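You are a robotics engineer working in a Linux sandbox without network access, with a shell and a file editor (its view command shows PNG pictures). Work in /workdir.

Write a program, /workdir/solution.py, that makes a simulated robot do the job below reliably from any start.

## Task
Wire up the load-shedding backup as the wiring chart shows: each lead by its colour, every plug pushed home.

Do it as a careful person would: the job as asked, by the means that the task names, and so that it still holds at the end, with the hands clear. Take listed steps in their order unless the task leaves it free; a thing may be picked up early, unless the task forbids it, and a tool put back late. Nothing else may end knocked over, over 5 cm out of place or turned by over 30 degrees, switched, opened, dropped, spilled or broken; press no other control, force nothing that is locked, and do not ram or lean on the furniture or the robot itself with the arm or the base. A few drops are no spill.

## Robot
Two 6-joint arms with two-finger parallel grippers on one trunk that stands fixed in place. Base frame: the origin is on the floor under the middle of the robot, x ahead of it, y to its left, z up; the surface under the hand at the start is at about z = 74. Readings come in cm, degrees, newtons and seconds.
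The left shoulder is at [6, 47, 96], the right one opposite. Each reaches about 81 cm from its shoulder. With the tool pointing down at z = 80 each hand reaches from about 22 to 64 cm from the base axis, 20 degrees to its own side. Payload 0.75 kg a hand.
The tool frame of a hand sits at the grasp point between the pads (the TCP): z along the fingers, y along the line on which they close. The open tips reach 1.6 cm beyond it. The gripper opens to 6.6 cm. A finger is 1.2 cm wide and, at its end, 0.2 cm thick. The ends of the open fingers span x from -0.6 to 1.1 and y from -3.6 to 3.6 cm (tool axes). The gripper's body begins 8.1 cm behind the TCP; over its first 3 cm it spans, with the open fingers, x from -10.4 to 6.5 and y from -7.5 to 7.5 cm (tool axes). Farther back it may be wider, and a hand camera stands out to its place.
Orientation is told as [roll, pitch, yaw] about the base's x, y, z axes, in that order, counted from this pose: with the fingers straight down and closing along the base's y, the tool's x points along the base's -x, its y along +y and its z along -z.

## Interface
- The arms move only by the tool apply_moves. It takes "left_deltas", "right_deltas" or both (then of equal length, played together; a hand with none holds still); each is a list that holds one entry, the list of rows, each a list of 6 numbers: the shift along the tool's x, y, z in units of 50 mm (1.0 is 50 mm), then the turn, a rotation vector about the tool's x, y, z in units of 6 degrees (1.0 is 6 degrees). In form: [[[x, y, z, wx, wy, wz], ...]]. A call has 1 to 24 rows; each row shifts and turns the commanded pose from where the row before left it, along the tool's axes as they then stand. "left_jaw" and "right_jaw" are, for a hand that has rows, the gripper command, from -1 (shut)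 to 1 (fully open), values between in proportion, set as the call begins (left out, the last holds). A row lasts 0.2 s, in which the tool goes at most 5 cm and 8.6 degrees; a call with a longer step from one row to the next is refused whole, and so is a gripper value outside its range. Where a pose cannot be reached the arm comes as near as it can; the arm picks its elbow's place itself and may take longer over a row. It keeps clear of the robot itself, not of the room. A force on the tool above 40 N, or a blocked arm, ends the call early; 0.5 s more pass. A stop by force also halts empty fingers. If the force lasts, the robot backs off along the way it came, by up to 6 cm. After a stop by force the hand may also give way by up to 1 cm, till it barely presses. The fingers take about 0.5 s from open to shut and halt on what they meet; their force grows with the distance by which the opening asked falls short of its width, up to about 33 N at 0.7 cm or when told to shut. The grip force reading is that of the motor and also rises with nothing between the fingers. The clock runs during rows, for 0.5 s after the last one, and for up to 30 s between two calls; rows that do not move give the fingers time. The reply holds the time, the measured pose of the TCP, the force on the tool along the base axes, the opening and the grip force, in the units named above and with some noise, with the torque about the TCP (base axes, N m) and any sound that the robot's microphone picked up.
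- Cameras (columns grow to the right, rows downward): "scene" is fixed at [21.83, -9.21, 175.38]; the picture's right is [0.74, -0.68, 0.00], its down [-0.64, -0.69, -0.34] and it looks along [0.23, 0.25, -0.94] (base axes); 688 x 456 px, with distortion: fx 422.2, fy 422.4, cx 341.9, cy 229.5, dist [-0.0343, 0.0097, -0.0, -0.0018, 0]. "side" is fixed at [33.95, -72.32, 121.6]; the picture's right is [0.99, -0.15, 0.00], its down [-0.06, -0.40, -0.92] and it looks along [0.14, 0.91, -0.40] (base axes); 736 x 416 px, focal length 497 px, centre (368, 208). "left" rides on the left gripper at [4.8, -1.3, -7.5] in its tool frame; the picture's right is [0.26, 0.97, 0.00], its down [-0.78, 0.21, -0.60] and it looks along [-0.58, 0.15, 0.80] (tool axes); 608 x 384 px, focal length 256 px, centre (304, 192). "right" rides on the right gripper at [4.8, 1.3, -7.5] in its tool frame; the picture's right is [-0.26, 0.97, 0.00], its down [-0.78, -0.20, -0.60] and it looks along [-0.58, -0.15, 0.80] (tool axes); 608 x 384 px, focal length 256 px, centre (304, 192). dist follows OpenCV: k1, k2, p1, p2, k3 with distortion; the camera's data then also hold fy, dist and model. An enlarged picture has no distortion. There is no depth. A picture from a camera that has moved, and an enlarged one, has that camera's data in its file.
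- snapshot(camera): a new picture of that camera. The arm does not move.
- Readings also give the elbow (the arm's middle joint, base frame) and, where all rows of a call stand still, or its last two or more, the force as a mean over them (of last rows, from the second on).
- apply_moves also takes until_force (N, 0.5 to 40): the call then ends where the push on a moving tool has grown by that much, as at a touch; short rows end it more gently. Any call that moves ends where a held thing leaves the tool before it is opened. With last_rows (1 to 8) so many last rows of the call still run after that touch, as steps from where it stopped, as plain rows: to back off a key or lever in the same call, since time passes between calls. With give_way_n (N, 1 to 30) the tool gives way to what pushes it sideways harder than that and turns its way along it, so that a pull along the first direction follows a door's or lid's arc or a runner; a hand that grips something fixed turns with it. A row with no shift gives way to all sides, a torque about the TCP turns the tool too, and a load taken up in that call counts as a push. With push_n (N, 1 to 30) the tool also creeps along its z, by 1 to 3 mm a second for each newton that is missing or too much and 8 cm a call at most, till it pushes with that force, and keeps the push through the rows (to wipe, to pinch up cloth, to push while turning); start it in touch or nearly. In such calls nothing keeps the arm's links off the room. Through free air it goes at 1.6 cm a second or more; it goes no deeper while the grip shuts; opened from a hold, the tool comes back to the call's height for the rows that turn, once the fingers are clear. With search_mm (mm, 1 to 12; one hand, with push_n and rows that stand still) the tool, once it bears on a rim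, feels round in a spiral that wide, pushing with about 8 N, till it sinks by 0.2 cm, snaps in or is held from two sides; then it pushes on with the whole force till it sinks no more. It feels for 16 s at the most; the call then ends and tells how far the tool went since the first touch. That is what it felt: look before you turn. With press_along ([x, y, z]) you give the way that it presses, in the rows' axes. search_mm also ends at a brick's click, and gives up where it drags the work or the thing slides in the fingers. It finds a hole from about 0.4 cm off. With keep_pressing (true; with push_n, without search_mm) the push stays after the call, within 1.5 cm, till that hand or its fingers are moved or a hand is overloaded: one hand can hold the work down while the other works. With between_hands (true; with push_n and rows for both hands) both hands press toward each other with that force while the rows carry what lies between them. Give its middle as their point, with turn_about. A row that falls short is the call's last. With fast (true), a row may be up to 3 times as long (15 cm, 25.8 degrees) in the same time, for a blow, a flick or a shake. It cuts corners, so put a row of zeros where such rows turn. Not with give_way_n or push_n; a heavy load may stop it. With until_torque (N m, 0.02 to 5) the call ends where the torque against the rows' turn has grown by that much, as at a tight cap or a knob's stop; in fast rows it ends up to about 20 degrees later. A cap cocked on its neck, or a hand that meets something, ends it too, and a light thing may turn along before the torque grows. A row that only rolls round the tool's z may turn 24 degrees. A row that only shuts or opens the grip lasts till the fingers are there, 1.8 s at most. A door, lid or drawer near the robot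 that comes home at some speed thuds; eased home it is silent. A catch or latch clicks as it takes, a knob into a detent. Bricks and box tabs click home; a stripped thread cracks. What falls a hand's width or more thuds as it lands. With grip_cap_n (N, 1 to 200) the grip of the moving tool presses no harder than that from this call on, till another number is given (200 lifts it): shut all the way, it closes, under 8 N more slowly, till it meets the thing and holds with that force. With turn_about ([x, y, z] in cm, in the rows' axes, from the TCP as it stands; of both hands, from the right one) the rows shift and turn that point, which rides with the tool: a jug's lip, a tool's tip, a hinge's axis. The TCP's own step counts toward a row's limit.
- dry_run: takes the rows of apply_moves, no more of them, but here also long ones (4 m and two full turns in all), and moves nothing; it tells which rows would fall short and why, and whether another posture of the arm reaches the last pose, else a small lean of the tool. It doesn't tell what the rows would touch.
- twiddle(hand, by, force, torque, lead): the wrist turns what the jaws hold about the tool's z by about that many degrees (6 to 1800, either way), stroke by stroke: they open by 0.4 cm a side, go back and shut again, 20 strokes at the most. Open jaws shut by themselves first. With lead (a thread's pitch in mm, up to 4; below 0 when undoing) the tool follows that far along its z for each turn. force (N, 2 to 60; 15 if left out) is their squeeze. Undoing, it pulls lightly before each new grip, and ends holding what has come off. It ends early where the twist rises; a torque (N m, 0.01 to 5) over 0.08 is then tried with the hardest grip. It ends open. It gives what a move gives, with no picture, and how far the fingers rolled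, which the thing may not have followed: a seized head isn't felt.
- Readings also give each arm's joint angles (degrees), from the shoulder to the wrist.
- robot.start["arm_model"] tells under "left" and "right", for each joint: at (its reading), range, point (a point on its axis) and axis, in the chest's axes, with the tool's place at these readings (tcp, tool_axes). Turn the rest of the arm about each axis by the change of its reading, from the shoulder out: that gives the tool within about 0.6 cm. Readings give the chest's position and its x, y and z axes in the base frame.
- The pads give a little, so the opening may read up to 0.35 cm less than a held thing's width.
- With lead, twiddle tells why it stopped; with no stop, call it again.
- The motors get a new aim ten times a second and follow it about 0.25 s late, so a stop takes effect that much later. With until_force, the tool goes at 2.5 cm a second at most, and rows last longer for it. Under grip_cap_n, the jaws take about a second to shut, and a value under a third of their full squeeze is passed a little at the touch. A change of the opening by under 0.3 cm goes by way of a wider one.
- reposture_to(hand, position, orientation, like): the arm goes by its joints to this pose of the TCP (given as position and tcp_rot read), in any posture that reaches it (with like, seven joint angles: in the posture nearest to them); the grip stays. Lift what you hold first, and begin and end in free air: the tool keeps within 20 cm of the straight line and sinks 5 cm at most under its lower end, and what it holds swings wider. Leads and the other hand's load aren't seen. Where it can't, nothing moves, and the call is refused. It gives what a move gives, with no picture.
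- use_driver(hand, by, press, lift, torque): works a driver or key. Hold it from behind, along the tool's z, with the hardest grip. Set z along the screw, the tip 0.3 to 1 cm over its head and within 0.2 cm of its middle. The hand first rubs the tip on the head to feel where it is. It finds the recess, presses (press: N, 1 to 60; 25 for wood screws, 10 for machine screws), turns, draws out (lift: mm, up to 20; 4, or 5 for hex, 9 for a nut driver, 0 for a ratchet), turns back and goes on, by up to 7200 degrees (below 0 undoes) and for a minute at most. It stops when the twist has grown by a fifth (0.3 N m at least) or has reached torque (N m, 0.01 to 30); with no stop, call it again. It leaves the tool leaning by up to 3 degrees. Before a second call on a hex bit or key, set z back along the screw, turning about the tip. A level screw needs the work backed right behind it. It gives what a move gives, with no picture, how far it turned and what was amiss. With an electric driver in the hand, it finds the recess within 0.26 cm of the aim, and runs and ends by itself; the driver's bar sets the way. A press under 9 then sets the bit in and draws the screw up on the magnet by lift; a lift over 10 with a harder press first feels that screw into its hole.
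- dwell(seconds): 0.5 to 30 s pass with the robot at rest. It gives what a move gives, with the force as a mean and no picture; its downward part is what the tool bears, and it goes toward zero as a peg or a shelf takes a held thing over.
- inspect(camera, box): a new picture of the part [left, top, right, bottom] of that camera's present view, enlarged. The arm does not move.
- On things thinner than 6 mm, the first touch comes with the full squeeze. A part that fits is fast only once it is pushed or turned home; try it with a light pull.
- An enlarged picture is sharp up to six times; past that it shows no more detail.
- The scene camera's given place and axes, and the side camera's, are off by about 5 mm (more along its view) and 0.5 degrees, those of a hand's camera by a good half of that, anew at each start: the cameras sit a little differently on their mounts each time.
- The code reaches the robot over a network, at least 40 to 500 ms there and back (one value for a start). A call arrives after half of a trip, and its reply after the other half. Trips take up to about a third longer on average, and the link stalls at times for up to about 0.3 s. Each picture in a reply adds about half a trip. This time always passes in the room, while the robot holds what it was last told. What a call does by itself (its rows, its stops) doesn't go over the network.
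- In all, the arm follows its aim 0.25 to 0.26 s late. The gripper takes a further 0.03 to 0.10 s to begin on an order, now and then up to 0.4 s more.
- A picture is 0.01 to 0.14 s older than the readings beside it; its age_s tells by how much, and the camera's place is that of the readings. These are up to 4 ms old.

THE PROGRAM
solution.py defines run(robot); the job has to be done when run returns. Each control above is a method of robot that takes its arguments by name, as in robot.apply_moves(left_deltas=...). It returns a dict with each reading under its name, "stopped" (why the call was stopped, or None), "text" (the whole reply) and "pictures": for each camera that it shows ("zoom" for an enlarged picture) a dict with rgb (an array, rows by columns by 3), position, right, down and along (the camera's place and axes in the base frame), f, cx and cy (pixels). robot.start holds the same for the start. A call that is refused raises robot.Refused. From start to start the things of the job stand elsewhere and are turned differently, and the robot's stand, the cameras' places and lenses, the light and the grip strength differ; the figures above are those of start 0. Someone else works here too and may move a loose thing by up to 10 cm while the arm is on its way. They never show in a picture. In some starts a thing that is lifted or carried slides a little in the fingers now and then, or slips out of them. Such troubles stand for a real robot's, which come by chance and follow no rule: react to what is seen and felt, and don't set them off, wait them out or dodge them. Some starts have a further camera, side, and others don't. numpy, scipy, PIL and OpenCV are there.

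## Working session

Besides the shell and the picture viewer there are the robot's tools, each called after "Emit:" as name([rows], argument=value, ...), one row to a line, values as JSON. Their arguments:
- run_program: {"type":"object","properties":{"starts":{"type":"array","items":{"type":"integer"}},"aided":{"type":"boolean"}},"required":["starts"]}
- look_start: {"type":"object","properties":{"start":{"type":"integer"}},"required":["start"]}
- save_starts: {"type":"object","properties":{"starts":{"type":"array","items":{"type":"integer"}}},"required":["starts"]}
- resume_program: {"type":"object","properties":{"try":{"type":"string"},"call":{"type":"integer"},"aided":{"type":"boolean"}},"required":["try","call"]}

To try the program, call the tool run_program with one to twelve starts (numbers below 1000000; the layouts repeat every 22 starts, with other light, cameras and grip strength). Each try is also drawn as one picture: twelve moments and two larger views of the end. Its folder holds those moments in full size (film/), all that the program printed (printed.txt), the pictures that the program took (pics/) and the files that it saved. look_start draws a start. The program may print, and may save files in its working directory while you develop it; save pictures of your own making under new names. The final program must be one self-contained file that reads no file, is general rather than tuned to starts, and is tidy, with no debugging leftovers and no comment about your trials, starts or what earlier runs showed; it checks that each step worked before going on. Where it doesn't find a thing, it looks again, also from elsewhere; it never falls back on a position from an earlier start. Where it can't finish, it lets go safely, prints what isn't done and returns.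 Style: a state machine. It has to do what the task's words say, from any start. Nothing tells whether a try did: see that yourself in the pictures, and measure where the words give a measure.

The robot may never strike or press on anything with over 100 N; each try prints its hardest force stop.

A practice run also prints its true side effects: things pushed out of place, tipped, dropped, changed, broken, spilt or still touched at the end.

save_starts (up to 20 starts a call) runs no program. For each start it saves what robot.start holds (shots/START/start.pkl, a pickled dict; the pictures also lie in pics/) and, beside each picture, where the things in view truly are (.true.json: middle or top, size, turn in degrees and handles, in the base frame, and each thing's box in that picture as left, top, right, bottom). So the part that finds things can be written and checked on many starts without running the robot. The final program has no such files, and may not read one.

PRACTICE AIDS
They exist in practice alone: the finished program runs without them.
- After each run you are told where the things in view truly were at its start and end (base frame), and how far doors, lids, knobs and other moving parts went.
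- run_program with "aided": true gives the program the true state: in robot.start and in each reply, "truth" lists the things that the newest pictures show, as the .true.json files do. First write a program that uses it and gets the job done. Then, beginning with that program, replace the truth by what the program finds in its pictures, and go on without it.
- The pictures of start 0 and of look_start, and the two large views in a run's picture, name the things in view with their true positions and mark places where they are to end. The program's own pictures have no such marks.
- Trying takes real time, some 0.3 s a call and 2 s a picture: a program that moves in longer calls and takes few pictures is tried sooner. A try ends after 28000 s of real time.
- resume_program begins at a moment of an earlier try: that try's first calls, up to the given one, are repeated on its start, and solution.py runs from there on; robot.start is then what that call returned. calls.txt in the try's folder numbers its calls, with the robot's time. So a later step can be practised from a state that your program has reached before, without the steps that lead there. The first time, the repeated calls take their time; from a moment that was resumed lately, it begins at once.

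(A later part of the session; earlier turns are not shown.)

```bash
cd /workdir && cat src/e_find.py src/f_arm.py
```

```text
# ---------------------------------------------------------------------------- the leads

@dataclass(frozen=True)
class Spot:
    """A place on a cord: a frame with its x toward the plug, and how far behind the plug's front."""
    frame: Pose
    behind: float


@dataclass(eq=False)
class Sighting:
    """A plug seen lying on the table, and what is known of its cord."""
    colour: str
    shape: Shape
    pose: Pose
    score: float = 1.0
    tilt: float = 0.0       # about its length, by a twist in its cord; the pose leaves this out
    cord: tuple = ()        # spots along the cord
    under: tuple = ()       # where the cord runs under other leads: how far behind, their colour
    scene: "Scene" = None   # a view from above, for as long as nothing has been moved since

    @property
    def middle(self):
        return self.pose(self.shape.middle)

    @property
    def body(self):
        """Points spread over the body."""
        return self.pose(grid(np.linspace(-2.4, -0.4, 5), [-0.3, 0.3], 0))

    @property
    def bend(self):
        """By how many degrees its cord turns: above 0 for the left plug of a lead laid out in a U."""
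        return wrap(np.diff([spot.frame.heading for spot in self.cord])).sum()

    @property
    def level(self):
        return self.shape.lying(self.middle, self.pose.heading)

    @property
    def twisted(self):
        """Whether it is tilted too far for the fingers to square it up."""
        return abs(self.tilt) > 27

    def agrees_with(self, other):
        return (np.linalg.norm((self.middle - other.middle)[:2]) < 2
                and abs(wrap(self.pose.heading - other.pose.heading)) < 20)


def from_above(views, hidden, y):
    """The table about this y as if seen straight down, pieced from views taken at one place."""
    scale, half, far, eye = 14, 26, 2, views[0].pose.p
    across = y + half - np.arange(2 * half * scale) / scale
    table = grid(np.arange(far, -TABLE_DEPTH, -1 / scale), across, 0.3).reshape(-1, len(across), 3)
    rgb, filled = np.zeros(table.shape), np.zeros(table.shape[:2], bool)
    for view, mask in zip(views, hidden):
        pixels = view.project(table)
        shown = view.inside(pixels) & (view.sample(mask, pixels) == 0)
        part = view.sample(view.rgb, pixels) + 0.5
        if np.any(shown & filled):
            part *= np.median(rgb[shown & filled] / part[shown & filled], axis=0)
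        rgb[shown & ~filled] = part[shown & ~filled]
        filled |= shown
    return View({"rgb": np.minimum(rgb, 255), "f": scale * (eye[2] - 0.3), "position": eye,
                 "cx": (y + half - eye[1]) * scale + 0.5, "cy": (far - eye[0]) * scale + 0.5,
                 "right": [0, -1, 0], "down": -AHEAD, "along": -UP})


class Scene:
    """What one picture shows of the leads. The table's tint is taken from it unless it is given."""

    def __init__(self, view, table=None):
        self.view = view
        rows, columns = np.indices(view.rgb.shape[:2])
        rays = np.dstack([(np.dstack([columns, rows]) - view.centre) / view.f, np.ones(rows.shape)])
        rays = rays @ view.pose.R.T
        self.range = (view.pose.p[2] - 0.6) / np.maximum(-rays[..., 2], 1e-3)
        self.ground = view.pose.p + rays * self.range[..., None]
        on_table = (self.ground[..., 0] > -TABLE_DEPTH) & (abs(self.ground[..., 1]) < TABLE_SIDE)
        self.zone = on_table & (self.ground[..., 0] < -0.7) & (self.range < 48)
        colours = tints(cv2.GaussianBlur(view.rgb, (0, 0), 0.8))
        if table is None:
            table = colours[self.zone] if self.zone.any() else colours.reshape(-1, 3)
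            table = np.median(table[table[:, 2] >= np.percentile(table[:, 2], 40)], axis=0)
        self.table = table
        red, blue, bright = np.moveaxis(colours - table, -1, 0)
        self.dark = bright < -1.15
        pale = blue > np.clip(-0.5 * table[1], 0.08, 0.11)
        masks = {
            "white": pale & (blue < 0.5) & (abs(red + 0.1) < 0.15) & (bright > -0.1),
            "blue": (blue > 0.5) & (red < -0.16),
            "red": (red > 0.55) & on_table,
            "yellow": (blue < -0.48) & (red > -0.25) & (red < 0.45),
            "green": (red < -0.42) & (blue < 0.1),
        }
        self.masks = {colour: cv2.morphologyEx(mask.astype(np.uint8), cv2.MORPH_OPEN, SPECK)
                      for colour, mask in masks.items()}
        self.bare = (self.others() == 0) & ~self.dark

    def others(self, *colours):
        """A mask of the leads that have none of these colours."""
        masks = [mask for colour, mask in self.masks.items() if colour not in colours]
        return cv2.dilate(np.max(masks, axis=0), SPECK)

    def share(self, mask, points):
        """The share of the points that fall on the mask."""
        return self.view.sample(np.asarray(mask, np.float32), self.view.project(points)[None]).mean()

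    def _thick_spots(self, colour):
        """Places on the table where the colour, bridged under other cords, is wider than a cord."""
        mask, size = self.masks[colour], 2 * round(self.view.f / 70) + 1
        closed = cv2.morphologyEx(mask, cv2.MORPH_CLOSE, np.ones((size, size), np.uint8))
        thickness = cv2.distanceTransform(mask | (closed & self.others(colour)), cv2.DIST_L2, 5)
        thickness = thickness * self.range / self.view.f * self.zone
        for _ in range(5):
            peak = np.unravel_index(thickness.argmax(), thickness.shape)
            if thickness[peak] < 0.37:
                break
            if thickness[peak] < 1.4:
                yield self.ground[peak]
            thickness[np.linalg.norm(self.ground - self.ground[peak], axis=2) < 2.8] = 0

    def _plugs_at(self, spot, colour, shape, tilt):
        """A plug of this shape fitted to a thick spot: the likelier way round, and the other if in doubt."""
        mask = self.masks[colour]
        outline = Outline(self.view, shape, self.others(colour) & (1 - mask))
        guesses = [shape.lying(spot + along * euler(0, 0, heading)[:, 0], heading, tilt)
                   for heading in range(0, 360, 20) for along in (-0.3, 0.5)]
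        likeliest = max(guesses, key=lambda pose: outline.overlap(pose, mask))
        steps = np.diag([0.2, 0.2, 0, 0, 0, np.radians(6)])[[0, 1, 5]]
        for about in (0, 180):
            guess = shape.lying(likeliest(shape.middle), likeliest.heading + about, tilt)
            pose, support = outline.best_fit(outline.climb(guess, mask, steps),
                                             spread_of([1, 1, 0.15], [2.5, 2.5, 15]), [-0.4 * np.eye(6)[0]])
            score = min(support, outline.overlap(pose, mask) + 0.1)
            yield Sighting(colour, shape, Pose(euler(0, 0, pose.heading), pose.p), score, tilt)
            if support > 0.9:
                break

    def _likeliest_plug(self, spot, colour, kinds):
        """The plug that best fits a thick spot: lying flat, unless one on its edge fits clearly better."""
        flat = max((plug for kind in kinds for plug in self._plugs_at(spot, colour, SHAPES[kind], 0)),
                   key=lambda plug: plug.score)
        shapes = [SHAPES[kind] for kind in kinds if kind != "barrel" and flat.score < 0.85]
        standing = [plug for shape in shapes for plug in self._plugs_at(spot, colour, shape, 90)
                    if plug.score > max(flat.score + 0.1, 0.8)]
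        return max([flat, *standing], key=lambda plug: plug.score)

    def plugs(self, colour, kinds):
        """The plugs of this colour and these kinds that lie in view, the clearest first."""
        found, plugs = [self._likeliest_plug(spot, colour, kinds) for spot in self._thick_spots(colour)], []
        for plug in sorted(found, key=lambda plug: -plug.score):
            if (plug.score > 0.66 and self.share(self.masks[colour], plug.body) > 0.4
                    and all(np.linalg.norm(plug.middle - other.middle) > 1.1 for other in plugs)):
                plugs.append(plug)
        return plugs

    def _in_the_way(self, colour, frame, length, inner, outer):
        """The area of leads in a strip along the frame's x; its own colour may fill the middle."""
        strip = frame(grid(np.linspace(-length / 2, length / 2, 15), np.linspace(-outer, outer, 21), 0))
        beside = np.tile(np.abs(np.linspace(-outer, outer, 21)) > inner, 15)
        own = self.share(self.masks[colour], strip[beside]) * beside.mean()
        return (own + self.share(self.others(colour), strip)) * length * 2 * outer

    def tangle(self, plug):
        """The area of cords that lie on the plug or where the fingers would come down beside it."""
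        half, frame = plug.shape.width / 2, Pose(plug.pose.R, plug.pose([-1.6, 0, 0]))
        return self._in_the_way(plug.colour, frame, 2.0, half + 0.25, half + CLEARANCE / 2 + 0.1)

    def clutter(self, colour, spot):
        """The area of other cords where the fingers would come down to pinch this one."""
        return self._in_the_way(colour, spot.frame, 2.4, 0.6, 1.3)

    def vacated(self, plug):
        """Whether the table is seen bare where the plug lay."""
        return self.share(self.bare, plug.body) > 0.8

    def follow(self, plug):
        """Spots along the plug's cord: the smooth line from its tail that keeps best to its colour."""
        stride, bends = 0.4, np.radians(np.arange(-18, 19, 6))
        worth = np.where(self.masks[plug.colour], 1, np.where(self.others(plug.colour), -0.15, -1))
        worth = cv2.GaussianBlur(worth.astype(np.float32), (0, 0), 1.2)
        best = np.r_[plug.pose(plug.shape.tail)[:2], np.radians(plug.pose.heading)][None]
        lines, totals, record = best[None], np.zeros(1), 0
        for _ in range(round(0.6 * CORD_LENGTH / stride)):
            lines, bend = np.repeat(lines, len(bends), axis=0), np.tile(bends, len(totals))
            heading = lines[:, -1, 2] + bend
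            ends = np.c_[lines[:, -1, :2] - stride * np.c_[np.cos(heading), np.sin(heading)], heading]
            gain = self.view.sample(worth, self.view.project(ends * [1, 1, 0] + 0.3 * UP)[None], -1)[0]
            totals = np.repeat(totals, len(bends)) + gain - 3 * bend ** 2
            order = np.argsort(-totals)
            distinct = np.unique((ends[order] / 0.13).round(), axis=0, return_index=True)[1]
            kept = order[np.sort(distinct)][:400]
            lines, totals = np.concatenate([lines, ends[:, None]], axis=1)[kept], totals[kept]
            if totals[0] < record - 3.5:
                break
            if totals[0] > record:
                best, record = lines[0], totals[0]
        headings = ndimage.gaussian_filter1d(best[:, 2], 1.5, mode="nearest")
        return tuple(Spot(Pose(turn(heading * UP), [x, y, Shape.CORD]), k * stride - plug.shape.tail[0])
                     for k, ((x, y, _), heading) in enumerate(zip(best, headings)))

    def covers(self, plug):
        """Where other leads lie across the plug's cord: how far behind the plug, and their colours."""
        stretch = grid(np.linspace(-0.3, 0.3, 7), 0, 0)
        return tuple((spot.behind, colour) for spot in plug.cord for colour, mask in self.masks.items()
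                     if colour != plug.colour and self.share(mask, spot.frame(stretch)) > 0.2)

    def trace(self, plug):
        """Note the course of the plug's cord; turn the plug about if the cord leaves by its other end."""
        plug.cord = self.follow(plug)
        if len(plug.cord) < 8:
            turned = replace(plug, pose=plug.shape.lying(plug.middle, plug.pose.heading + 180))
            cord = self.follow(turned)
            if len(cord) > 16:
                plug.pose, plug.cord = turned.pose, cord
        plug.under = self.covers(plug)

    def cord_near(self, colour, spot):
        """The spot moved sideways and turned onto the cord as this picture shows it; or None."""
        stretch = grid(np.linspace(-1.2, 1.2, 9), [-0.15, 0, 0.15], 0)
        trials = [(spot.frame @ Pose(euler(0, 0, angle), [0, aside, 0]), abs(aside) + abs(angle) / 30)
                  for aside, angle in grid(np.arange(-2, 2.01, 0.08), np.arange(-20, 21, 5))]
        own = self.masks[colour].astype(np.float32)
        frame = max(trials, key=lambda trial: self.share(own, trial[0](stretch)) - 0.05 * trial[1])[0]
        return Spot(frame, spot.behind) if self.share(own, frame(stretch)) > 0.55 else None

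    def clearance(self, points):
        """How far each point of the table is from any lead and from what the picture hides."""
        taken = ~self.bare
        taken[[0, -1]] = taken[:, [0, -1]] = True
        distance = cKDTree(self.ground[taken][::3, :2]).query(points[..., :2])[0]
        return distance * self.view.inside(self.view.project(points))


def camera_on_hand(view, mount, opening):
    """Where the camera truly sits in the tool's frame, from the fingertips' corners; or None."""
    colours = tints(cv2.GaussianBlur(view.rgb, (0, 0), 0.8))
    colours -= np.median(colours[:len(colours) // 2].reshape(-1, 3), axis=0)
    dark = (colours[..., 2] < -0.4) & (abs(colours[..., 0]) < 0.35) & (abs(colours[..., 1]) < 0.55)
    stout = ndimage.distance_transform_edt(dark) > 6
    labels, _ = ndimage.label(dark & (ndimage.distance_transform_edt(~stout) < 11))
    across, through = [], []
    for side in (-1, 1):
        corner = np.array([TIP_BACK, side * opening / 2, TIP_REACH])
        tip, beyond = view.project([corner, corner + [0.8, -0.6 * side, 0]], mount)
        pixels = np.argwhere(labels)[:, ::-1]
        pixels = pixels[np.linalg.norm(pixels - tip, axis=1) < 2 * np.linalg.norm(beyond - tip)]
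        if len(pixels) < 200:
            return None
        owners = labels[pixels[:, 1], pixels[:, 0]]
        pixels = pixels[owners == np.bincount(owners).argmax()]
        ray = mount.R @ np.r_[(pixels[np.argmax(pixels @ (beyond - tip))] - view.centre) / view.f, 1]
        across.append(np.eye(3) - np.outer(ray, ray) / (ray @ ray))
        through.append(across[-1] @ corner)
    place, miss = np.linalg.lstsq(np.vstack(across), np.concatenate(through), rcond=None)[:2]
    if miss[0] > 0.1 ** 2 or np.linalg.norm(place - mount.p) > 1.6:
        return None
    return Pose(mount.R, place)

# ---------------------------------------------------------------------------- the arms

# Points on the half-open fingers, on the gripper's body and on the motor that stands out from it.
HAND = np.vstack([
    *(grid([TIP_FRONT - 0.17 * up, TIP_BACK + 0.23 * up], np.linspace(-1, 1, 7) * (1.6 + 0.53 * up),
           TIP_REACH - up) for up in range(7)),
    grid([-1.5, 6.5], [-7.5, 0, 7.5], -8.1), grid([-10.4, -8, -5], [-3.5, 0, 3.5], [-8.1, -11])])


def heading_of(hand):
    return wrap(hand.heading + 180)


def drawn_back(hand, level, along):
    """The hand moved back over the table, and then back along its fingers."""
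    return hand.shifted(-level * euler(0, 0, heading_of(hand))[:, 0] - along * hand.R[:, 2])


class Arm:
    """One arm, steered in the row's frame.

    The readings of its joints are each off by some angle. A Kalman filter learns these errors and
    the row's place from the bearings that the camera takes; what it leaves over is the `rest`.
    """
    REST = spread_of(0.1, 0.25)

    def __init__(self, robot, side):
        self.robot, self.side = robot, side
        self.outward = 1 if side == "left" else -1
        self.sounds, self.table_tint, self.adrift = [], None, False
        self._take(robot.start)
        self.aim = self.read
        self.offset, self.errors, self.rest = np.array([-55.0, 0.0, -TABLE_Z]), np.zeros(6), np.zeros(6)
        self.doubt = np.diag(np.r_[8, 10, 0.5, np.radians([1, 0.8, 0.8, 3, 2, 2])] ** 2)
        self.camera = View(robot.start["pictures"][side])
        self.mount = self.eye = self.read.inverse() @ self.camera.read
        self._measure_links(robot.start["arm_model"][side], robot.start["chest position"])

    def _measure_links(self, model, chest):
        shoulder, elbow, wrist = np.array(model["point"])[[1, 3, 5]]
        self.shoulder = shoulder + chest
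        self.upper_arm, self.forearm, self.hand = (
            np.linalg.norm(link) for link in (elbow - shoulder, wrist - elbow, model["tcp"] - wrist))
        lean = np.degrees(np.arccos((elbow - shoulder)[2] / self.upper_arm))
        self.most_lean = lean + model["range"][1][1] - model["at"][1]

    def _take(self, reply):
        side = self.side
        self.read = Pose(euler(*reply[f"{side}_tcp_rot"]) @ FINGERS_DOWN, reply[f"{side}_position"])
        self.angles = np.array(reply[f"{side}_joint angles"])
        self.width = reply[f"{side}_gripper_width"]
        self.reply = reply
        self._listen(reply)

    def _listen(self, reply):
        self.sounds += re.findall(r"\w+", " ".join(re.findall("heard:(.*)", reply.get("text", ""))))

    # ---- where the hand is

    def _joints(self, hand):
        """A point on each joint's axis, and the axes, for a pose of the hand in the base frame."""
        wrist = hand([0, 0, -self.hand])
        span = wrist - self.shoulder
        length, outward = np.linalg.norm(span), unit(span * [1, 1, 0])
        cosine = (self.upper_arm ** 2 + length ** 2 - self.forearm ** 2) / (2 * self.upper_arm * length)
        lean = np.arccos(span[2] / length) - np.arccos(min(cosine, 1))
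        elbow = self.shoulder + self.upper_arm * (np.sin(lean) * outward + np.cos(lean) * UP)
        across, forearm, fingers = np.cross(UP, outward), unit(wrist - elbow), hand.R[:, 2]
        return (np.array([self.shoulder, self.shoulder, elbow, wrist, wrist, wrist]),
                np.array([UP, across, across, forearm, unit(np.cross(forearm, fingers)), fingers]))

    def _skewed(self, hand, errors):
        """Where the hand comes when each joint is turned by its error."""
        points, axes = self._joints(hand)
        for point, R in zip(points[::-1], turn(axes * errors[:, None])[::-1]):
            hand = Pose(R, point - R @ point) @ hand
        return hand

    @property
    def pose(self):
        return self._skewed(self.read, self.errors).shifted(self.offset).nudged(self.rest)

    def as_read(self, pose):
        return self._skewed(pose.nudged(-self.rest).shifted(-self.offset), -self.errors)

    def _slope(self):
        """How the camera's pose changes with the row's place and with the joints' errors."""
        points, axes = self._joints(self.read)
        levers = np.cross(axes, self.read(self.eye.p) - points)
        return np.hstack([np.eye(6)[:, :3], np.hstack([levers, axes]).T])

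    def expected_camera(self):
        """Where the filter puts the camera, and the covariance of that."""
        slope = self._slope()
        return self.pose.nudged(-self.rest) @ self.eye, slope @ self.doubt @ slope.T + self.REST

    def correct(self, camera, spread):
        """Take in the camera's pose and covariance as a fit gave them that began from the expected ones."""
        expected, before = self.expected_camera()
        gain = self.doubt @ self._slope().T @ np.linalg.inv(before)
        step = gain @ camera.minus(expected)
        self.offset, self.errors, self.rest = self.offset + step[:3], self.errors + step[3:], np.zeros(6)
        self.doubt = self.doubt - gain @ (before - spread) @ gain.T
        self.rest = (camera @ self.eye.inverse()).minus(self.pose)

    def spare(self, pose):
        """The degrees that are left at this pose, to a joint's end or to the wrist's dead point."""
        hand = self.as_read(pose)
        (shoulder, _, elbow, wrist, _, _), (_, across, _, forearm, hinge, fingers) = self._joints(hand)
        if np.linalg.norm(wrist - elbow) > self.forearm + 0.01 or np.linalg.norm((wrist - shoulder)[:2]) < 14:
            return -90.0
        lean, roll, bend, spin = np.degrees(np.arccos(np.clip(
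            [unit(elbow - shoulder) @ UP, across @ hinge, forearm @ fingers, hinge @ hand.R[:, 1]], -1, 1)))
        return min(self.most_lean - lean, bend - 7, 120 - bend, 100 - roll, 160 - spin)

    def room(self, pose, obstacles):
        """The same for working at this pose and drawing back from it; nil if it meets an obstacle."""
        points = pose(HAND)[:, None]
        if np.all((points > obstacles[:, 0]) & (points < obstacles[:, 1]), axis=2).any():
            return 0.0
        return min(self.spare(pose), self.spare(drawn_back(pose, 2.2, 4.0)))

    def within_reach(self, *poses):
        """The first of these poses that is reached with ease, drawn toward the shoulder if none is."""
        inward = unit((self.shoulder + self.offset - poses[0].p) * [1, 1, 0])
        trials = [(pose.shifted(short * inward), short) for short in range(0, 13, 3) for pose in poses]
        return max(trials, key=lambda trial: min(self.spare(trial[0]), 5) - trial[1])[0]

    def upright(self, point, heading=0.0):
        """The hand at a point or as near as it reaches; steep, to keep the wrist off its dead point."""
        return self.within_reach(*(tool_at(point, pitch, heading) for pitch in range(0, -49, -8)))

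    def facing(self, point, distance, pitch, heading, ahead):
        """The hand's pose whose camera sees the point so many degrees ahead of the fingers' axis."""
        hand = tool_at(np.zeros(3), pitch, heading)
        sight = hand.R @ [-np.sin(np.radians(ahead)), 0, np.cos(np.radians(ahead))]
        return hand.shifted(point - distance * sight - hand(self.eye.p))

    def _finger(self, view, side, margin):
        inner, tip = self.width / 2 - margin, TIP_REACH + margin
        end = grid([TIP_FRONT - margin, TIP_BACK + margin], [inner, inner + 0.3 + margin], tip)
        root = grid([-1.3 - margin, 2.1 + margin], [inner, inner + 3.5 + margin], tip - 6)
        return view.silhouette(self.pose(np.vstack([end, root]) * [1, side, 1]))

    def near_finger(self, view):
        """A mask of the finger on the camera's side, which hides a part of what it holds."""
        return self._finger(view, np.sign(self.eye.p[1]), 0.04)

    def fingers(self, view):
        """A generous mask of both fingers."""
        return self._finger(view, 1, 0.2) | self._finger(view, -1, 0.2)

    def _picture(self, at, zoom):
        if at is None:
            reply = self.robot.snapshot(camera=self.side)
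        else:
            whole = np.array(self.camera.rgb.shape[1::-1])
            size = whole / zoom
            corner = np.clip(self.camera.project(at, self.pose @ self.eye) - size / 2, 0, whole - size)
            reply = self.robot.inspect(camera=self.side, box=np.r_[corner, corner + size].tolist())
        self._listen(reply)
        return View(reply["pictures"][self.side if at is None else "zoom"])

    def look(self, at=None, zoom=1.0):
        """A picture from the hand's camera at rest, enlarged around a point if one is given."""
        for _ in range(3):
            view, before = self._picture(at, zoom), self.read
            self.read = view.read @ self.mount.inverse()
            if np.linalg.norm(self.read.p - before.p) < 0.12:
                break
        view.pose = self.pose @ self.eye
        return view

    # ---- moving

    def _send(self, aims, opening=None, **options):
        """Command one row for each aim; returns why the rows were stopped, or None."""
        if opening is not None:
            options[f"{self.side}_jaw"] = float(np.clip(opening / 3.3 - 1, -1, 1))
        for first in range(0, len(aims), 24):
            route = [self.aim, *aims[first:first + 24]]
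            steps = [here.inverse() @ there for here, there in zip(route, route[1:])]
            rows = [np.r_[step.p / 5, np.degrees(rotvec(step.R)) / 6].tolist() for step in steps]
            self._take(self.robot.apply_moves(**{f"{self.side}_deltas": [rows]}, **options))
            self.aim = route[-1]
            if self.reply["stopped"]:
                self.aim = self.read
                return self.reply["stopped"]
        return None

    @staticmethod
    def _count(step, pace):
        return int(max(np.linalg.norm(step[:3]) / pace, np.degrees(np.linalg.norm(step[3:])) / 6)) + 1

    def _follow(self, aims, **options):
        stopped = self._send(aims, **options)
        if stopped:
            raise Setback(f"the {self.side} arm was {stopped}")

    def go(self, *poses, pace=3.0, **options):
        """Move through the poses, to within the play of the joints; pace is in cm a row."""
        for route in (poses, poses[-1:]):
            aims = [self.aim]
            for pose in route:
                step = self.as_read(pose).minus(aims[-1])
                count, start = self._count(step, pace), aims[-1]
                aims += [start.nudged(step * (k + 1) / count) for k in range(count)]
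            self._follow(aims[1:], **options)
            miss = self.aim.minus(self.read)
            if np.linalg.norm(miss[:3]) < 4 and np.linalg.norm(miss[3:]) < np.radians(9):
                return
            self.aim, self.adrift = self.read, True
        raise Setback(f"the {self.side} arm fell short of its goal")

    def glide(self, pose):
        """Ease on in the direction of the last move, so that friction keeps the lag as it is."""
        step = self.as_read(pose).minus(self.read)
        shares = np.linspace(0, 1, self._count(step, 0.4) + 4)[1:]
        self._follow([self.aim.nudged(step * share * (2 - share)) for share in shares])

    def shut(self, force=200):
        self._follow([self.aim] * 4, opening=0, grip_cap_n=force)

    def let_go(self):
        opening = self.width + CLEARANCE + 0.1
        if self._send([self.aim] * 3, opening=opening):
            self._follow([self.aim] * 3, opening=opening)

    def press(self, force, search):
        """Push toward the row, feeling round for a hole; True if something snapped in."""
        heard, along, before = len(self.sounds), self.pose.R.T @ AHEAD, self.read
        if not self._send([self.aim] * 3, push_n=force, press_along=along.tolist(), search_mm=search):
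            self.aim, self.adrift = self.aim.shifted(self.read.p - before.p), True
        return "snap" in self.sounds[heard:]

    def unwind(self):
        """Go to the aim by the joints if the wrist has flipped or the command has gone astray."""
        waist, shoulder, _, elbow, roll, bend, _ = self.angles.tolist()
        if self.adrift or bend < 0 or abs(roll) > 110:
            self.adrift = False
            angles = Rotation.from_matrix(self.aim.R @ FINGERS_DOWN).as_euler("xyz", degrees=True)
            with suppress(self.robot.Refused):
                self._take(self.robot.reposture_to(
                    hand=self.side, position=self.aim.p.tolist(), orientation=angles.tolist(),
                    like=[waist, shoulder, 0, elbow, 0, 45, waist]))
```

Emit:
run_program(starts=[222,223,224,225,226,227,228,229,230,231,232,233])

```text
start 222: the program ran to its end; ended at 734 s after 495 calls; force stops 0; side effects: none; picture: runs/038_start222/film.png
truly, at the start (base frame, cm): blue lead middle [31.6, 32.7, 74.4]; blue plug middle [44.4, 34.4, 74.6], turned -106.0 degrees; blue plug middle [40.2, 22.2, 74.6], turned -124.0 degrees; white lead middle [34.7, 21.9, 74.2]; white plug middle [44.3, 30.4, 74.4], turned -70.0 degrees; white plug middle [46.7, 20.9, 74.5], turned -72.0 degrees; red lead middle [34.6, -3.5, 74.2]; red plug middle [41.0, 7.3, 74.6], turned -52.0 degrees; red plug middle [46.6, 0.0, 74.6], turned -52.0 degrees; green lead middle [30.6, -16.3, 74.3]; green plug middle [42.2, -11.2, 74.6], turned -87.0 degrees; green plug middle [42.6, -20.4, 74.6], turned -87.0 degrees; yellow lead middle [31.8, -29.6, 74.3]; yellow plug middle [43.5, -24.6, 74.6], turned -88.0 degrees; yellow plug middle [43.7, -33.8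, 74.6], turned -88.0 degrees
truly, at the end (base frame, cm): blue lead middle [44.0, 10.8, 77.6]; blue plug middle [52.6, 2.1, 77.8], turned 87.0 degrees; blue plug middle [52.6, 18.5, 77.8], turned -90.0 degrees; white lead middle [41.3, 30.7, 76.0]; white plug middle [52.5, 36.5, 77.8], turned -90.0 degrees; white plug middle [52.6, 24.5, 77.8], turned -90.0 degrees; red lead middle [43.0, -0.4, 75.7]; red plug middle [52.6, 12.5, 77.8], turned -90.0 degrees; red plug middle [52.6, -13.5, 77.8], turned -90.0 degrees; green lead middle [41.3, -31.1, 75.9]; green plug middle [52.8, -25.5, 77.8], turned -90.0 degrees; green plug middle [52.8, -37.0, 77.8], turned -90.0 degrees; yellow lead middle [41.5, -11.6, 75.8]; yellow plug middle [52.8, -4.0, 77.8], turned -90.0 degrees; yellow plug middle [52.8, -19.5, 77.8], turned -90.0 degrees

start 223: the program ran to its end; ended at 818 s after 529 calls; force stops 0; side effects: none; picture: runs/038_start223/film.png
truly, at the start (base frame, cm): blue lead middle [34.1, 30.7, 74.2]; blue plug middle [45.2, 35.7, 74.6], turned -93.0 degrees; blue plug middle [46.3, 26.0, 74.6], turned -92.0 degrees; white lead middle [33.9, 29.0, 74.4]; white plug middle [46.6, 30.3, 74.4], turned -104.0 degrees; white plug middle [43.3, 21.4, 74.5], turned -101.0 degrees; red lead middle [31.0, 14.5, 74.2]; red plug middle [43.5, 14.1, 74.6], turned -114.0 degrees; red plug middle [39.8, 5.6, 74.6], turned -114.0 degrees; green lead middle [37.6, -9.8, 74.3]; green plug middle [48.7, -3.8, 74.6], turned -83.0 degrees; green plug middle [49.8, -13.0, 74.6], turned -83.0 degrees; yellow lead middle [29.2, -18.6, 74.3]; yellow plug middle [41.8, -18.4, 74.6], turned -111.0 degrees; yellow plug middle [38.6, -27.1, 74.6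], turned -111.0 degrees
truly, at the end (base frame, cm): blue lead middle [41.6, 20.0, 75.8]; blue plug middle [52.6, 28.5, 77.8], turned -90.0 degrees; blue plug middle [52.6, 12.0, 77.8], turned -90.0 degrees; white lead middle [41.3, 40.4, 76.0]; white plug middle [52.5, 46.5, 77.8], turned -90.0 degrees; white plug middle [52.6, 34.5, 77.8], turned -90.0 degrees; red lead middle [42.9, 9.6, 75.8]; red plug middle [52.6, 22.5, 77.8], turned -90.0 degrees; red plug middle [52.5, -3.4, 77.8], turned -93.0 degrees; green lead middle [41.3, -21.1, 75.8]; green plug middle [52.8, -15.5, 77.8], turned -90.0 degrees; green plug middle [52.8, -27.0, 77.8], turned -90.0 degrees; yellow lead middle [41.5, -1.6, 75.8]; yellow plug middle [52.8, 6.0, 77.8], turned -90.0 degrees; yellow plug middle [52.8, -9.5, 77.8], turned -90.0 degrees

start 224: the program ran to its end; ended at 982 s after 616 calls; force stops 0; side effects: none; picture: runs/038_start224/film.png
truly, at the start (base frame, cm): blue lead middle [36.0, 23.6, 74.3]; blue plug middle [48.2, 26.1, 74.6], turned -97.0 degrees; blue plug middle [46.7, 17.1, 74.6], turned -103.0 degrees; white lead middle [36.3, 18.7, 74.2]; white plug middle [48.7, 21.1, 74.4], turned -101.0 degrees; white plug middle [46.4, 12.1, 74.5], turned -98.0 degrees; red lead middle [26.8, 9.8, 74.3]; red plug middle [36.7, 17.8, 74.7], turned -75.0 degrees; red plug middle [39.4, 7.6, 74.6], turned -76.0 degrees; green lead middle [25.6, -6.8, 74.2]; green plug middle [38.1, -8.7, 74.6], turned -120.0 degrees; green plug middle [33.5, -16.7, 74.6], turned -120.0 degrees; yellow lead middle [33.6, -24.1, 74.3]; yellow plug middle [46.2, -25.9, 74.6], turned -119.0 degrees; yellow plug middle [41.6, -33.9, 74.6], turned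 -119.0 degrees
truly, at the end (base frame, cm): blue lead middle [41.5, 10.3, 75.9]; blue plug middle [52.6, 18.5, 77.8], turned -90.0 degrees; blue plug middle [52.6, 2.1, 77.8], turned -93.0 degrees; white lead middle [41.3, 30.3, 75.9]; white plug middle [52.5, 36.5, 77.8], turned -90.0 degrees; white plug middle [52.6, 24.5, 77.8], turned -90.0 degrees; red lead middle [43.0, -0.6, 75.8]; red plug middle [52.6, 12.5, 77.8], turned -90.0 degrees; red plug middle [52.6, -13.5, 77.8], turned -90.0 degrees; green lead middle [41.3, -30.8, 75.8]; green plug middle [52.8, -25.5, 77.8], turned -90.0 degrees; green plug middle [52.8, -37.0, 77.8], turned -90.0 degrees; yellow lead middle [41.6, -11.7, 76.4]; yellow plug middle [52.8, -19.5, 77.8], turned 90.0 degrees; yellow plug middle [52.8, -4.0, 77.8], turned 90.0 degrees
Setback: the fingers shut to 0.86 cm, not on the green lead.
Setback: the fingers shut to 1.66 cm, not on the green lead.
Setback: the fingers shut to 0.61 cm, not on the green lead.
Setback: the fingers shut to 1.25 cm, not on the green lead.

start 225: the program ran to its end; ended at 910 s after 583 calls; force stops 1, the hardest at 40 N; side effects: none; picture: runs/038_start225/film.png
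truly, at the start (base frame, cm): blue lead middle [38.2, 24.4, 74.2]; blue plug middle [49.0, 30.6, 74.6], turned -82.0 degrees; blue plug middle [50.4, 21.5, 74.6], turned -82.0 degrees; white lead middle [35.1, 6.5, 74.2]; white plug middle [47.0, 9.8, 74.4], turned -96.0 degrees; white plug middle [46.1, 0.7, 74.5], turned -96.0 degrees; red lead middle [33.8, -12.7, 74.6]; red plug middle [45.1, -8.6, 74.6], turned -88.0 degrees; red plug middle [45.4, -17.8, 74.6], turned -88.0 degrees; green lead middle [29.0, -26.1, 74.3]; green plug middle [38.6, -17.8, 74.6], turned -71.0 degrees; green plug middle [41.7, -26.5, 74.6], turned -71.0 degrees; yellow lead middle [29.5, -38.1, 74.3]; yellow plug middle [42.1, -38.7, 74.6], turned -114.0 degrees; yellow plug middle [38.4, -47.1, 74.6], turned -114.0 degrees
truly, at the end (base frame, cm): blue lead middle [41.5, 0.2, 75.8]; blue plug middle [52.6, 8.5, 77.8], turned -90.0 degrees; blue plug middle [52.6, -8.0, 77.8], turned -91.0 degrees; white lead middle [41.3, 20.2, 75.9]; white plug middle [52.5, 26.5, 77.8], turned -90.0 degrees; white plug middle [52.6, 14.5, 77.8], turned -90.0 degrees; red lead middle [43.1, -9.9, 76.2]; red plug middle [52.6, 2.5, 77.8], turned -90.0 degrees; red plug middle [52.6, -23.5, 77.8], turned -90.0 degrees; green lead middle [41.3, -41.0, 75.8]; green plug middle [52.8, -35.5, 77.8], turned -90.0 degrees; green plug middle [52.8, -47.0, 77.8], turned -90.0 degrees; yellow lead middle [41.5, -21.6, 75.8]; yellow plug middle [52.8, -14.0, 77.8], turned -90.0 degrees; yellow plug middle [52.8, -29.5, 77.8], turned -90.0 degrees
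The red plug is not surely home in BATTERY 12 V.

start 226: the program ran to its end; ended at 963 s after 574 calls; force stops 1, the hardest at 40 N; side effects: none; picture: runs/038_start226/film.png
truly, at the start (base frame, cm): blue lead middle [37.4, 47.6, 74.2]; blue plug middle [49.9, 47.4, 74.6], turned -112.0 degrees; blue plug middle [46.4, 38.9, 74.6], turned -112.0 degrees; white lead middle [33.1, 24.2, 74.2]; white plug middle [45.2, 26.4, 74.4], turned -102.0 degrees; white plug middle [43.5, 17.4, 74.5], turned -102.0 degrees; red lead middle [35.0, 8.5, 74.4]; red plug middle [47.0, 12.3, 74.6], turned -98.0 degrees; red plug middle [45.8, 3.1, 74.6], turned -98.0 degrees; green lead middle [25.9, -3.6, 74.2]; green plug middle [35.8, 4.2, 74.6], turned -73.0 degrees; green plug middle [38.5, -4.6, 74.6], turned -73.0 degrees; yellow lead middle [27.4, -31.9, 74.2]; yellow plug middle [34.9, -21.7, 74.6], turned -58.0 degrees; yellow plug middle [39.8, -29.5, 74.6], turned -58.0 degrees
truly, at the end (base frame, cm): blue lead middle [41.6, 15.1, 75.7]; blue plug middle [52.6, 23.5, 77.8], turned -90.0 degrees; blue plug middle [52.6, 7.0, 77.7], turned -90.0 degrees; white lead middle [41.2, 35.3, 76.0]; white plug middle [52.4, 41.5, 77.9], turned -89.0 degrees; white plug middle [52.6, 29.5, 77.8], turned -90.0 degrees; red lead middle [43.0, 4.2, 75.7]; red plug middle [52.6, 17.5, 77.8], turned -90.0 degrees; red plug middle [52.6, -8.5, 77.8], turned -90.0 degrees; green lead middle [43.3, -27.7, 75.7]; green plug middle [52.8, -32.0, 77.8], turned -90.0 degrees; green plug middle [52.8, -20.5, 77.8], turned 90.0 degrees; yellow lead middle [41.5, -6.6, 75.7]; yellow plug middle [52.8, 1.0, 77.8], turned -90.0 degrees; yellow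 plug middle [52.8, -14.5, 77.8], turned -90.0 degrees

start 227: the program ran to its end; ended at 782 s after 523 calls; force stops 0; side effects: none; picture: runs/038_start227/film.png
truly, at the start (base frame, cm): blue lead middle [30.2, 31.9, 74.4]; blue plug middle [42.7, 31.2, 74.6], turned -115.0 degrees; blue plug middle [38.9, 22.9, 74.6], turned -115.0 degrees; white lead middle [36.2, 24.0, 74.2]; white plug middle [48.3, 26.4, 74.4], turned -101.0 degrees; white plug middle [46.8, 17.4, 74.5], turned -101.0 degrees; red lead middle [31.8, 3.1, 74.2]; red plug middle [42.1, 10.1, 74.6], turned -77.0 degrees; red plug middle [44.1, 1.1, 74.6], turned -77.0 degrees; green lead middle [28.8, -7.6, 74.3]; green plug middle [41.3, -5.6, 74.6], turned -102.0 degrees; green plug middle [39.4, -14.6, 74.6], turned -102.0 degrees; yellow lead middle [37.2, -32.0, 74.3]; yellow plug middle [46.5, -23.4, 74.6], turned -69.0 degrees; yellow plug middle [49.9, -32.0, 74.6], turned -69.0 degrees
truly, at the end (base frame, cm): blue lead middle [41.9, 15.7, 77.1]; blue plug middle [52.6, 23.5, 77.8], turned -88.0 degrees; blue plug middle [52.6, 7.0, 77.8], turned 90.0 degrees; white lead middle [41.3, 35.4, 75.9]; white plug middle [52.5, 41.5, 77.8], turned -90.0 degrees; white plug middle [52.6, 29.5, 77.8], turned -90.0 degrees; red lead middle [43.0, 4.4, 75.8]; red plug middle [52.6, 17.5, 77.8], turned -90.0 degrees; red plug middle [52.6, -8.5, 77.8], turned -90.0 degrees; green lead middle [41.3, -26.1, 75.8]; green plug middle [52.8, -20.5, 77.8], turned -90.0 degrees; green plug middle [52.8, -32.0, 77.8], turned -90.0 degrees; yellow lead middle [41.5, -6.7, 75.8]; yellow plug middle [52.8, 1.0, 77.8], turned -90.0 degrees; yellow plug middle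 [52.8, -14.5, 77.8], turned -90.0 degrees

start 228: the program ran to its end; ended at 770 s after 525 calls; force stops 0; side effects: none; picture: runs/038_start228/film.png
truly, at the start (base frame, cm): blue lead middle [31.1, 16.3, 74.2]; blue plug middle [41.5, 23.4, 74.6], turned -77.0 degrees; blue plug middle [43.5, 14.4, 74.6], turned -77.0 degrees; white lead middle [37.4, 1.5, 74.2]; white plug middle [47.3, 7.7, 74.4], turned -73.0 degrees; white plug middle [50.2, -1.1, 74.5], turned -73.0 degrees; red lead middle [28.9, -7.7, 74.2]; red plug middle [40.6, -3.5, 74.6], turned -92.0 degrees; red plug middle [40.3, -12.7, 74.6], turned -92.0 degrees; green lead middle [32.9, -26.5, 74.3]; green plug middle [44.5, -21.5, 74.6], turned -88.0 degrees; green plug middle [44.9, -30.7, 74.6], turned -88.0 degrees; yellow lead middle [34.7, -41.7, 74.3]; yellow plug middle [45.2, -34.7, 74.6], turned -78.0 degrees; yellow plug middle [47.2, -43.7, 74.6], turned -78.0 degrees
truly, at the end (base frame, cm): blue lead middle [41.5, 0.2, 75.8]; blue plug middle [52.6, 8.5, 77.8], turned -90.0 degrees; blue plug middle [52.6, -8.0, 77.8], turned -90.0 degrees; white lead middle [41.3, 21.3, 75.9]; white plug middle [52.5, 26.5, 77.8], turned -90.0 degrees; white plug middle [52.6, 14.5, 77.8], turned -90.0 degrees; red lead middle [43.0, -10.3, 75.8]; red plug middle [52.6, 2.5, 77.8], turned -91.0 degrees; red plug middle [52.6, -23.5, 77.8], turned -90.0 degrees; green lead middle [41.3, -41.0, 75.8]; green plug middle [52.8, -35.5, 77.8], turned -90.0 degrees; green plug middle [52.8, -47.0, 77.8], turned -90.0 degrees; yellow lead middle [41.5, -21.6, 75.8]; yellow plug middle [52.8, -14.0, 77.8], turned -90.0 degrees; yellow plug middle [52.8,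 -29.5, 77.8], turned -90.0 degrees

start 229: the program ran to its end; ended at 1019 s after 559 calls; force stops 0; side effects: none; picture: runs/038_start229/film.png
truly, at the start (base frame, cm): blue lead middle [30.9, 33.3, 74.4]; blue plug middle [43.7, 35.0, 74.6], turned -104.0 degrees; blue plug middle [40.4, 25.0, 74.6], turned -108.0 degrees; white lead middle [34.9, 24.0, 74.2]; white plug middle [45.8, 29.7, 74.4], turned -90.0 degrees; white plug middle [46.8, 20.4, 74.5], turned -83.0 degrees; red lead middle [31.0, 0.1, 74.2]; red plug middle [43.3, 2.0, 74.6], turned -103.0 degrees; red plug middle [41.2, -7.0, 74.6], turned -103.0 degrees; green lead middle [32.4, -12.3, 74.3]; green plug middle [45.0, -11.6, 74.6], turned -108.0 degrees; green plug middle [42.2, -20.3, 74.6], turned -108.0 degrees; yellow lead middle [37.8, -27.8, 74.2]; yellow plug middle [48.9, -20.9, 74.6], turned -85.0 degrees; yellow plug middle [49.7, -30.1, 74.6], turned -85.0 degrees
truly, at the end (base frame, cm): blue lead middle [41.5, 10.3, 75.9]; blue plug middle [52.6, 18.5, 77.8], turned -90.0 degrees; blue plug middle [52.6, 2.1, 77.8], turned -94.0 degrees; white lead middle [41.5, 29.1, 75.8]; white plug middle [52.5, 36.5, 77.8], turned -90.0 degrees; white plug middle [52.6, 24.5, 77.8], turned -90.0 degrees; red lead middle [43.0, -0.4, 75.8]; red plug middle [52.6, 12.5, 77.8], turned -90.0 degrees; red plug middle [52.6, -13.5, 77.8], turned -90.0 degrees; green lead middle [41.3, -31.1, 75.8]; green plug middle [52.8, -25.5, 77.8], turned -90.0 degrees; green plug middle [52.8, -37.0, 77.8], turned -90.0 degrees; yellow lead middle [41.5, -12.6, 75.7]; yellow plug middle [52.8, -4.0, 77.8], turned -90.0 degrees; yellow plug middle [52.8, -19.5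, 77.8], turned -90.0 degrees

start 230: the program ran to its end; ended at 1052 s after 551 calls; force stops 0; side effects: none; picture: runs/038_start230/film.png
truly, at the start (base frame, cm): blue lead middle [36.2, 26.0, 74.2]; blue plug middle [48.1, 29.8, 74.6], turned -94.0 degrees; blue plug middle [47.5, 20.6, 74.6], turned -94.0 degrees; white lead middle [32.0, 10.4, 74.3]; white plug middle [43.9, 13.5, 74.4], turned -98.0 degrees; white plug middle [42.8, 4.3, 74.5], turned -97.0 degrees; red lead middle [36.5, 7.9, 74.2]; red plug middle [49.1, 8.3, 74.6], turned -110.0 degrees; red plug middle [45.7, -0.3, 74.6], turned -107.0 degrees; green lead middle [35.0, -17.2, 74.3]; green plug middle [47.4, -14.7, 74.6], turned -100.0 degrees; green plug middle [45.9, -23.8, 74.6], turned -100.0 degrees; yellow lead middle [35.7, -39.2, 74.3]; yellow plug middle [45.2, -30.9, 74.6], turned -71.0 degrees; yellow plug middle [48.3, -39.6, 74.6], turned -71.0 degrees
truly, at the end (base frame, cm): blue lead middle [41.6, 5.0, 76.0]; blue plug middle [52.6, 13.5, 77.8], turned -90.0 degrees; blue plug middle [52.6, -3.0, 77.8], turned -89.0 degrees; white lead middle [41.4, 25.4, 77.0]; white plug middle [52.5, 31.5, 77.8], turned -90.0 degrees; white plug middle [52.6, 19.5, 77.8], turned 90.0 degrees; red lead middle [43.0, -5.4, 75.8]; red plug middle [52.6, 7.5, 77.8], turned -90.0 degrees; red plug middle [52.6, -18.5, 77.8], turned -90.0 degrees; green lead middle [41.3, -36.0, 75.8]; green plug middle [52.8, -30.5, 77.8], turned -90.0 degrees; green plug middle [52.8, -42.0, 77.8], turned -90.0 degrees; yellow lead middle [41.5, -16.6, 75.8]; yellow plug middle [52.8, -9.0, 77.8], turned -90.0 degrees; yellow plug middle [52.8, -24.5, 77.8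], turned -90.0 degrees
The blue plug is not surely home in FIBRE 9 V.

start 231: the program ran to its end; ended at 1023 s after 574 calls; force stops 0; side effects: none; picture: runs/038_start231/film.png
truly, at the start (base frame, cm): blue lead middle [36.8, 31.5, 74.2]; blue plug middle [47.8, 37.5, 74.6], turned -83.0 degrees; blue plug middle [48.9, 28.3, 74.6], turned -83.0 degrees; white lead middle [32.9, 17.3, 74.2]; white plug middle [42.8, 24.6, 74.4], turned -76.0 degrees; white plug middle [45.3, 15.8, 74.5], turned -76.0 degrees; red lead middle [35.2, 1.2, 74.2]; red plug middle [45.2, 8.7, 74.6], turned -75.0 degrees; red plug middle [47.6, -0.1, 74.6], turned -75.0 degrees; green lead middle [30.5, -6.4, 74.4]; green plug middle [39.1, 2.8, 74.6], turned -64.0 degrees; green plug middle [43.1, -5.5, 74.6], turned -64.0 degrees; yellow lead middle [32.3, -23.5, 74.3]; yellow plug middle [44.9, -23.2, 74.6], turned -110.0 degrees; yellow plug middle [41.8, -31.8, 74.6], turned -110.0 degrees
truly, at the end (base frame, cm): blue lead middle [41.6, 15.1, 75.7]; blue plug middle [52.6, 23.5, 77.8], turned -89.0 degrees; blue plug middle [52.6, 7.0, 77.7], turned -89.0 degrees; white lead middle [41.3, 35.3, 75.9]; white plug middle [52.5, 41.5, 77.8], turned -90.0 degrees; white plug middle [52.6, 29.5, 77.8], turned -90.0 degrees; red lead middle [42.9, 4.5, 75.7]; red plug middle [52.6, 17.5, 77.8], turned -89.0 degrees; red plug middle [52.6, -8.5, 77.7], turned -91.0 degrees; green lead middle [44.2, -29.8, 78.2]; green plug middle [52.8, -32.0, 77.8], turned -90.0 degrees; green plug middle [52.8, -20.5, 77.8], turned 90.0 degrees; yellow lead middle [41.5, -6.6, 75.8]; yellow plug middle [52.8, 1.0, 77.8], turned -89.0 degrees; yellow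 plug middle [52.8, -14.4, 77.8], turned -90.0 degrees

start 232: the program ran to its end; ended at 945 s after 596 calls; force stops 0; side effects: none; picture: runs/038_start232/film.png
truly, at the start (base frame, cm): blue lead middle [29.8, 33.3, 74.2]; blue plug middle [42.1, 31.2, 74.6], turned -121.0 degrees; blue plug middle [37.3, 23.3, 74.6], turned -121.0 degrees; white lead middle [33.6, 13.8, 74.2]; white plug middle [44.0, 20.5, 74.4], turned -79.0 degrees; white plug middle [45.8, 11.5, 74.5], turned -79.0 degrees; red lead middle [37.1, 0.0, 74.2]; red plug middle [48.7, 4.7, 74.6], turned -89.0 degrees; red plug middle [48.8, -4.5, 74.6], turned -89.0 degrees; green lead middle [32.4, -11.9, 74.3]; green plug middle [40.3, -1.8, 74.7], turned -59.0 degrees; green plug middle [45.0, -10.3, 74.6], turned -61.0 degrees; yellow lead middle [34.3, -25.8, 74.3]; yellow plug middle [46.9, -26.3, 74.6], turned -114.0 degrees; yellow plug middle [43.2, -34.7, 74.6], turned -114.0 degrees
truly, at the end (base frame, cm): blue lead middle [41.5, 10.3, 75.9]; blue plug middle [52.6, 18.5, 77.8], turned -90.0 degrees; blue plug middle [52.6, 2.1, 77.8], turned -93.0 degrees; white lead middle [41.3, 30.3, 75.9]; white plug middle [52.5, 36.5, 77.8], turned -90.0 degrees; white plug middle [52.6, 24.5, 77.8], turned -90.0 degrees; red lead middle [42.9, -0.4, 75.7]; red plug middle [52.6, 12.5, 77.8], turned -89.0 degrees; red plug middle [52.6, -13.5, 77.8], turned -91.0 degrees; green lead middle [41.3, -30.6, 75.8]; green plug middle [52.8, -25.5, 77.8], turned -90.0 degrees; green plug middle [52.8, -37.0, 77.8], turned -90.0 degrees; yellow lead middle [41.5, -11.7, 75.7]; yellow plug middle [52.8, -4.0, 77.7], turned -90.0 degrees; yellow plug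 middle [52.8, -19.5, 77.8], turned -90.0 degrees

start 233: the program ran to its end; ended at 747 s after 506 calls; force stops 0; side effects: none; picture: runs/038_start233/film.png
truly, at the start (base frame, cm): blue lead middle [34.1, 29.8, 74.2]; blue plug middle [46.6, 29.5, 74.6], turned -112.0 degrees; blue plug middle [43.0, 21.0, 74.6], turned -112.0 degrees; white lead middle [30.8, 21.4, 74.3]; white plug middle [41.4, 26.7, 74.4], turned -92.0 degrees; white plug middle [43.2, 16.3, 74.5], turned -93.0 degrees; red lead middle [35.5, 4.8, 74.2]; red plug middle [47.9, 5.9, 74.6], turned -107.0 degrees; red plug middle [45.3, -2.9, 74.6], turned -107.0 degrees; green lead middle [28.4, -20.8, 74.2]; green plug middle [40.4, -16.7, 74.6], turned -93.0 degrees; green plug middle [40.0, -25.9, 74.6], turned -93.0 degrees; yellow lead middle [36.6, -34.3, 74.3]; yellow plug middle [49.2, -34.1, 74.6], turned -110.0 degrees; yellow plug middle [46.0, -42.7, 74.6], turned -110.0 degrees
truly, at the end (base frame, cm): blue lead middle [41.5, 5.3, 75.9]; blue plug middle [52.6, 13.5, 77.8], turned -90.0 degrees; blue plug middle [52.5, -2.9, 77.8], turned -94.0 degrees; white lead middle [41.4, 25.5, 77.1]; white plug middle [52.5, 31.5, 77.9], turned -89.0 degrees; white plug middle [52.6, 19.5, 77.8], turned 90.0 degrees; red lead middle [43.0, -5.4, 75.8]; red plug middle [52.6, 7.5, 77.8], turned -90.0 degrees; red plug middle [52.6, -18.5, 77.8], turned -90.0 degrees; green lead middle [41.3, -36.0, 75.8]; green plug middle [52.8, -30.5, 77.8], turned -90.0 degrees; green plug middle [52.8, -42.0, 77.8], turned -90.0 degrees; yellow lead middle [41.5, -16.6, 75.7]; yellow plug middle [52.8, -9.0, 77.8], turned -90.0 degrees; yellow plug middle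 [52.8, -24.5, 77.8], turned -90.0 degrees
```

```bash
cd /workdir && ls runs/038_start226 runs/038_start226/film && for s in 225 226; do echo == $s; grep -n -i -E "stop|force" runs/038_start$s/calls.txt | cut -c1-260 | head; done; sed -n 1,6p runs/038_start226/calls.txt | cut -c1-250
```

```text
runs/038_start226:
calls.txt
film
film.png
pics
printed.txt
solution.py

runs/038_start226/film:
00_0s.png
01_40s.png
02_79s.png
03_104s.png
04_157s.png
05_225s.png
06_323s.png
07_450s.png
08_629s.png
09_735s.png
10_864s.png
11_963s.png
== 225
== 226
1 1.3 s apply_moves
2 4.2 s apply_moves
3 5.2 s apply_moves
4 5.4 s inspect
5 6.7 s apply_moves
6 6.9 s inspect
```

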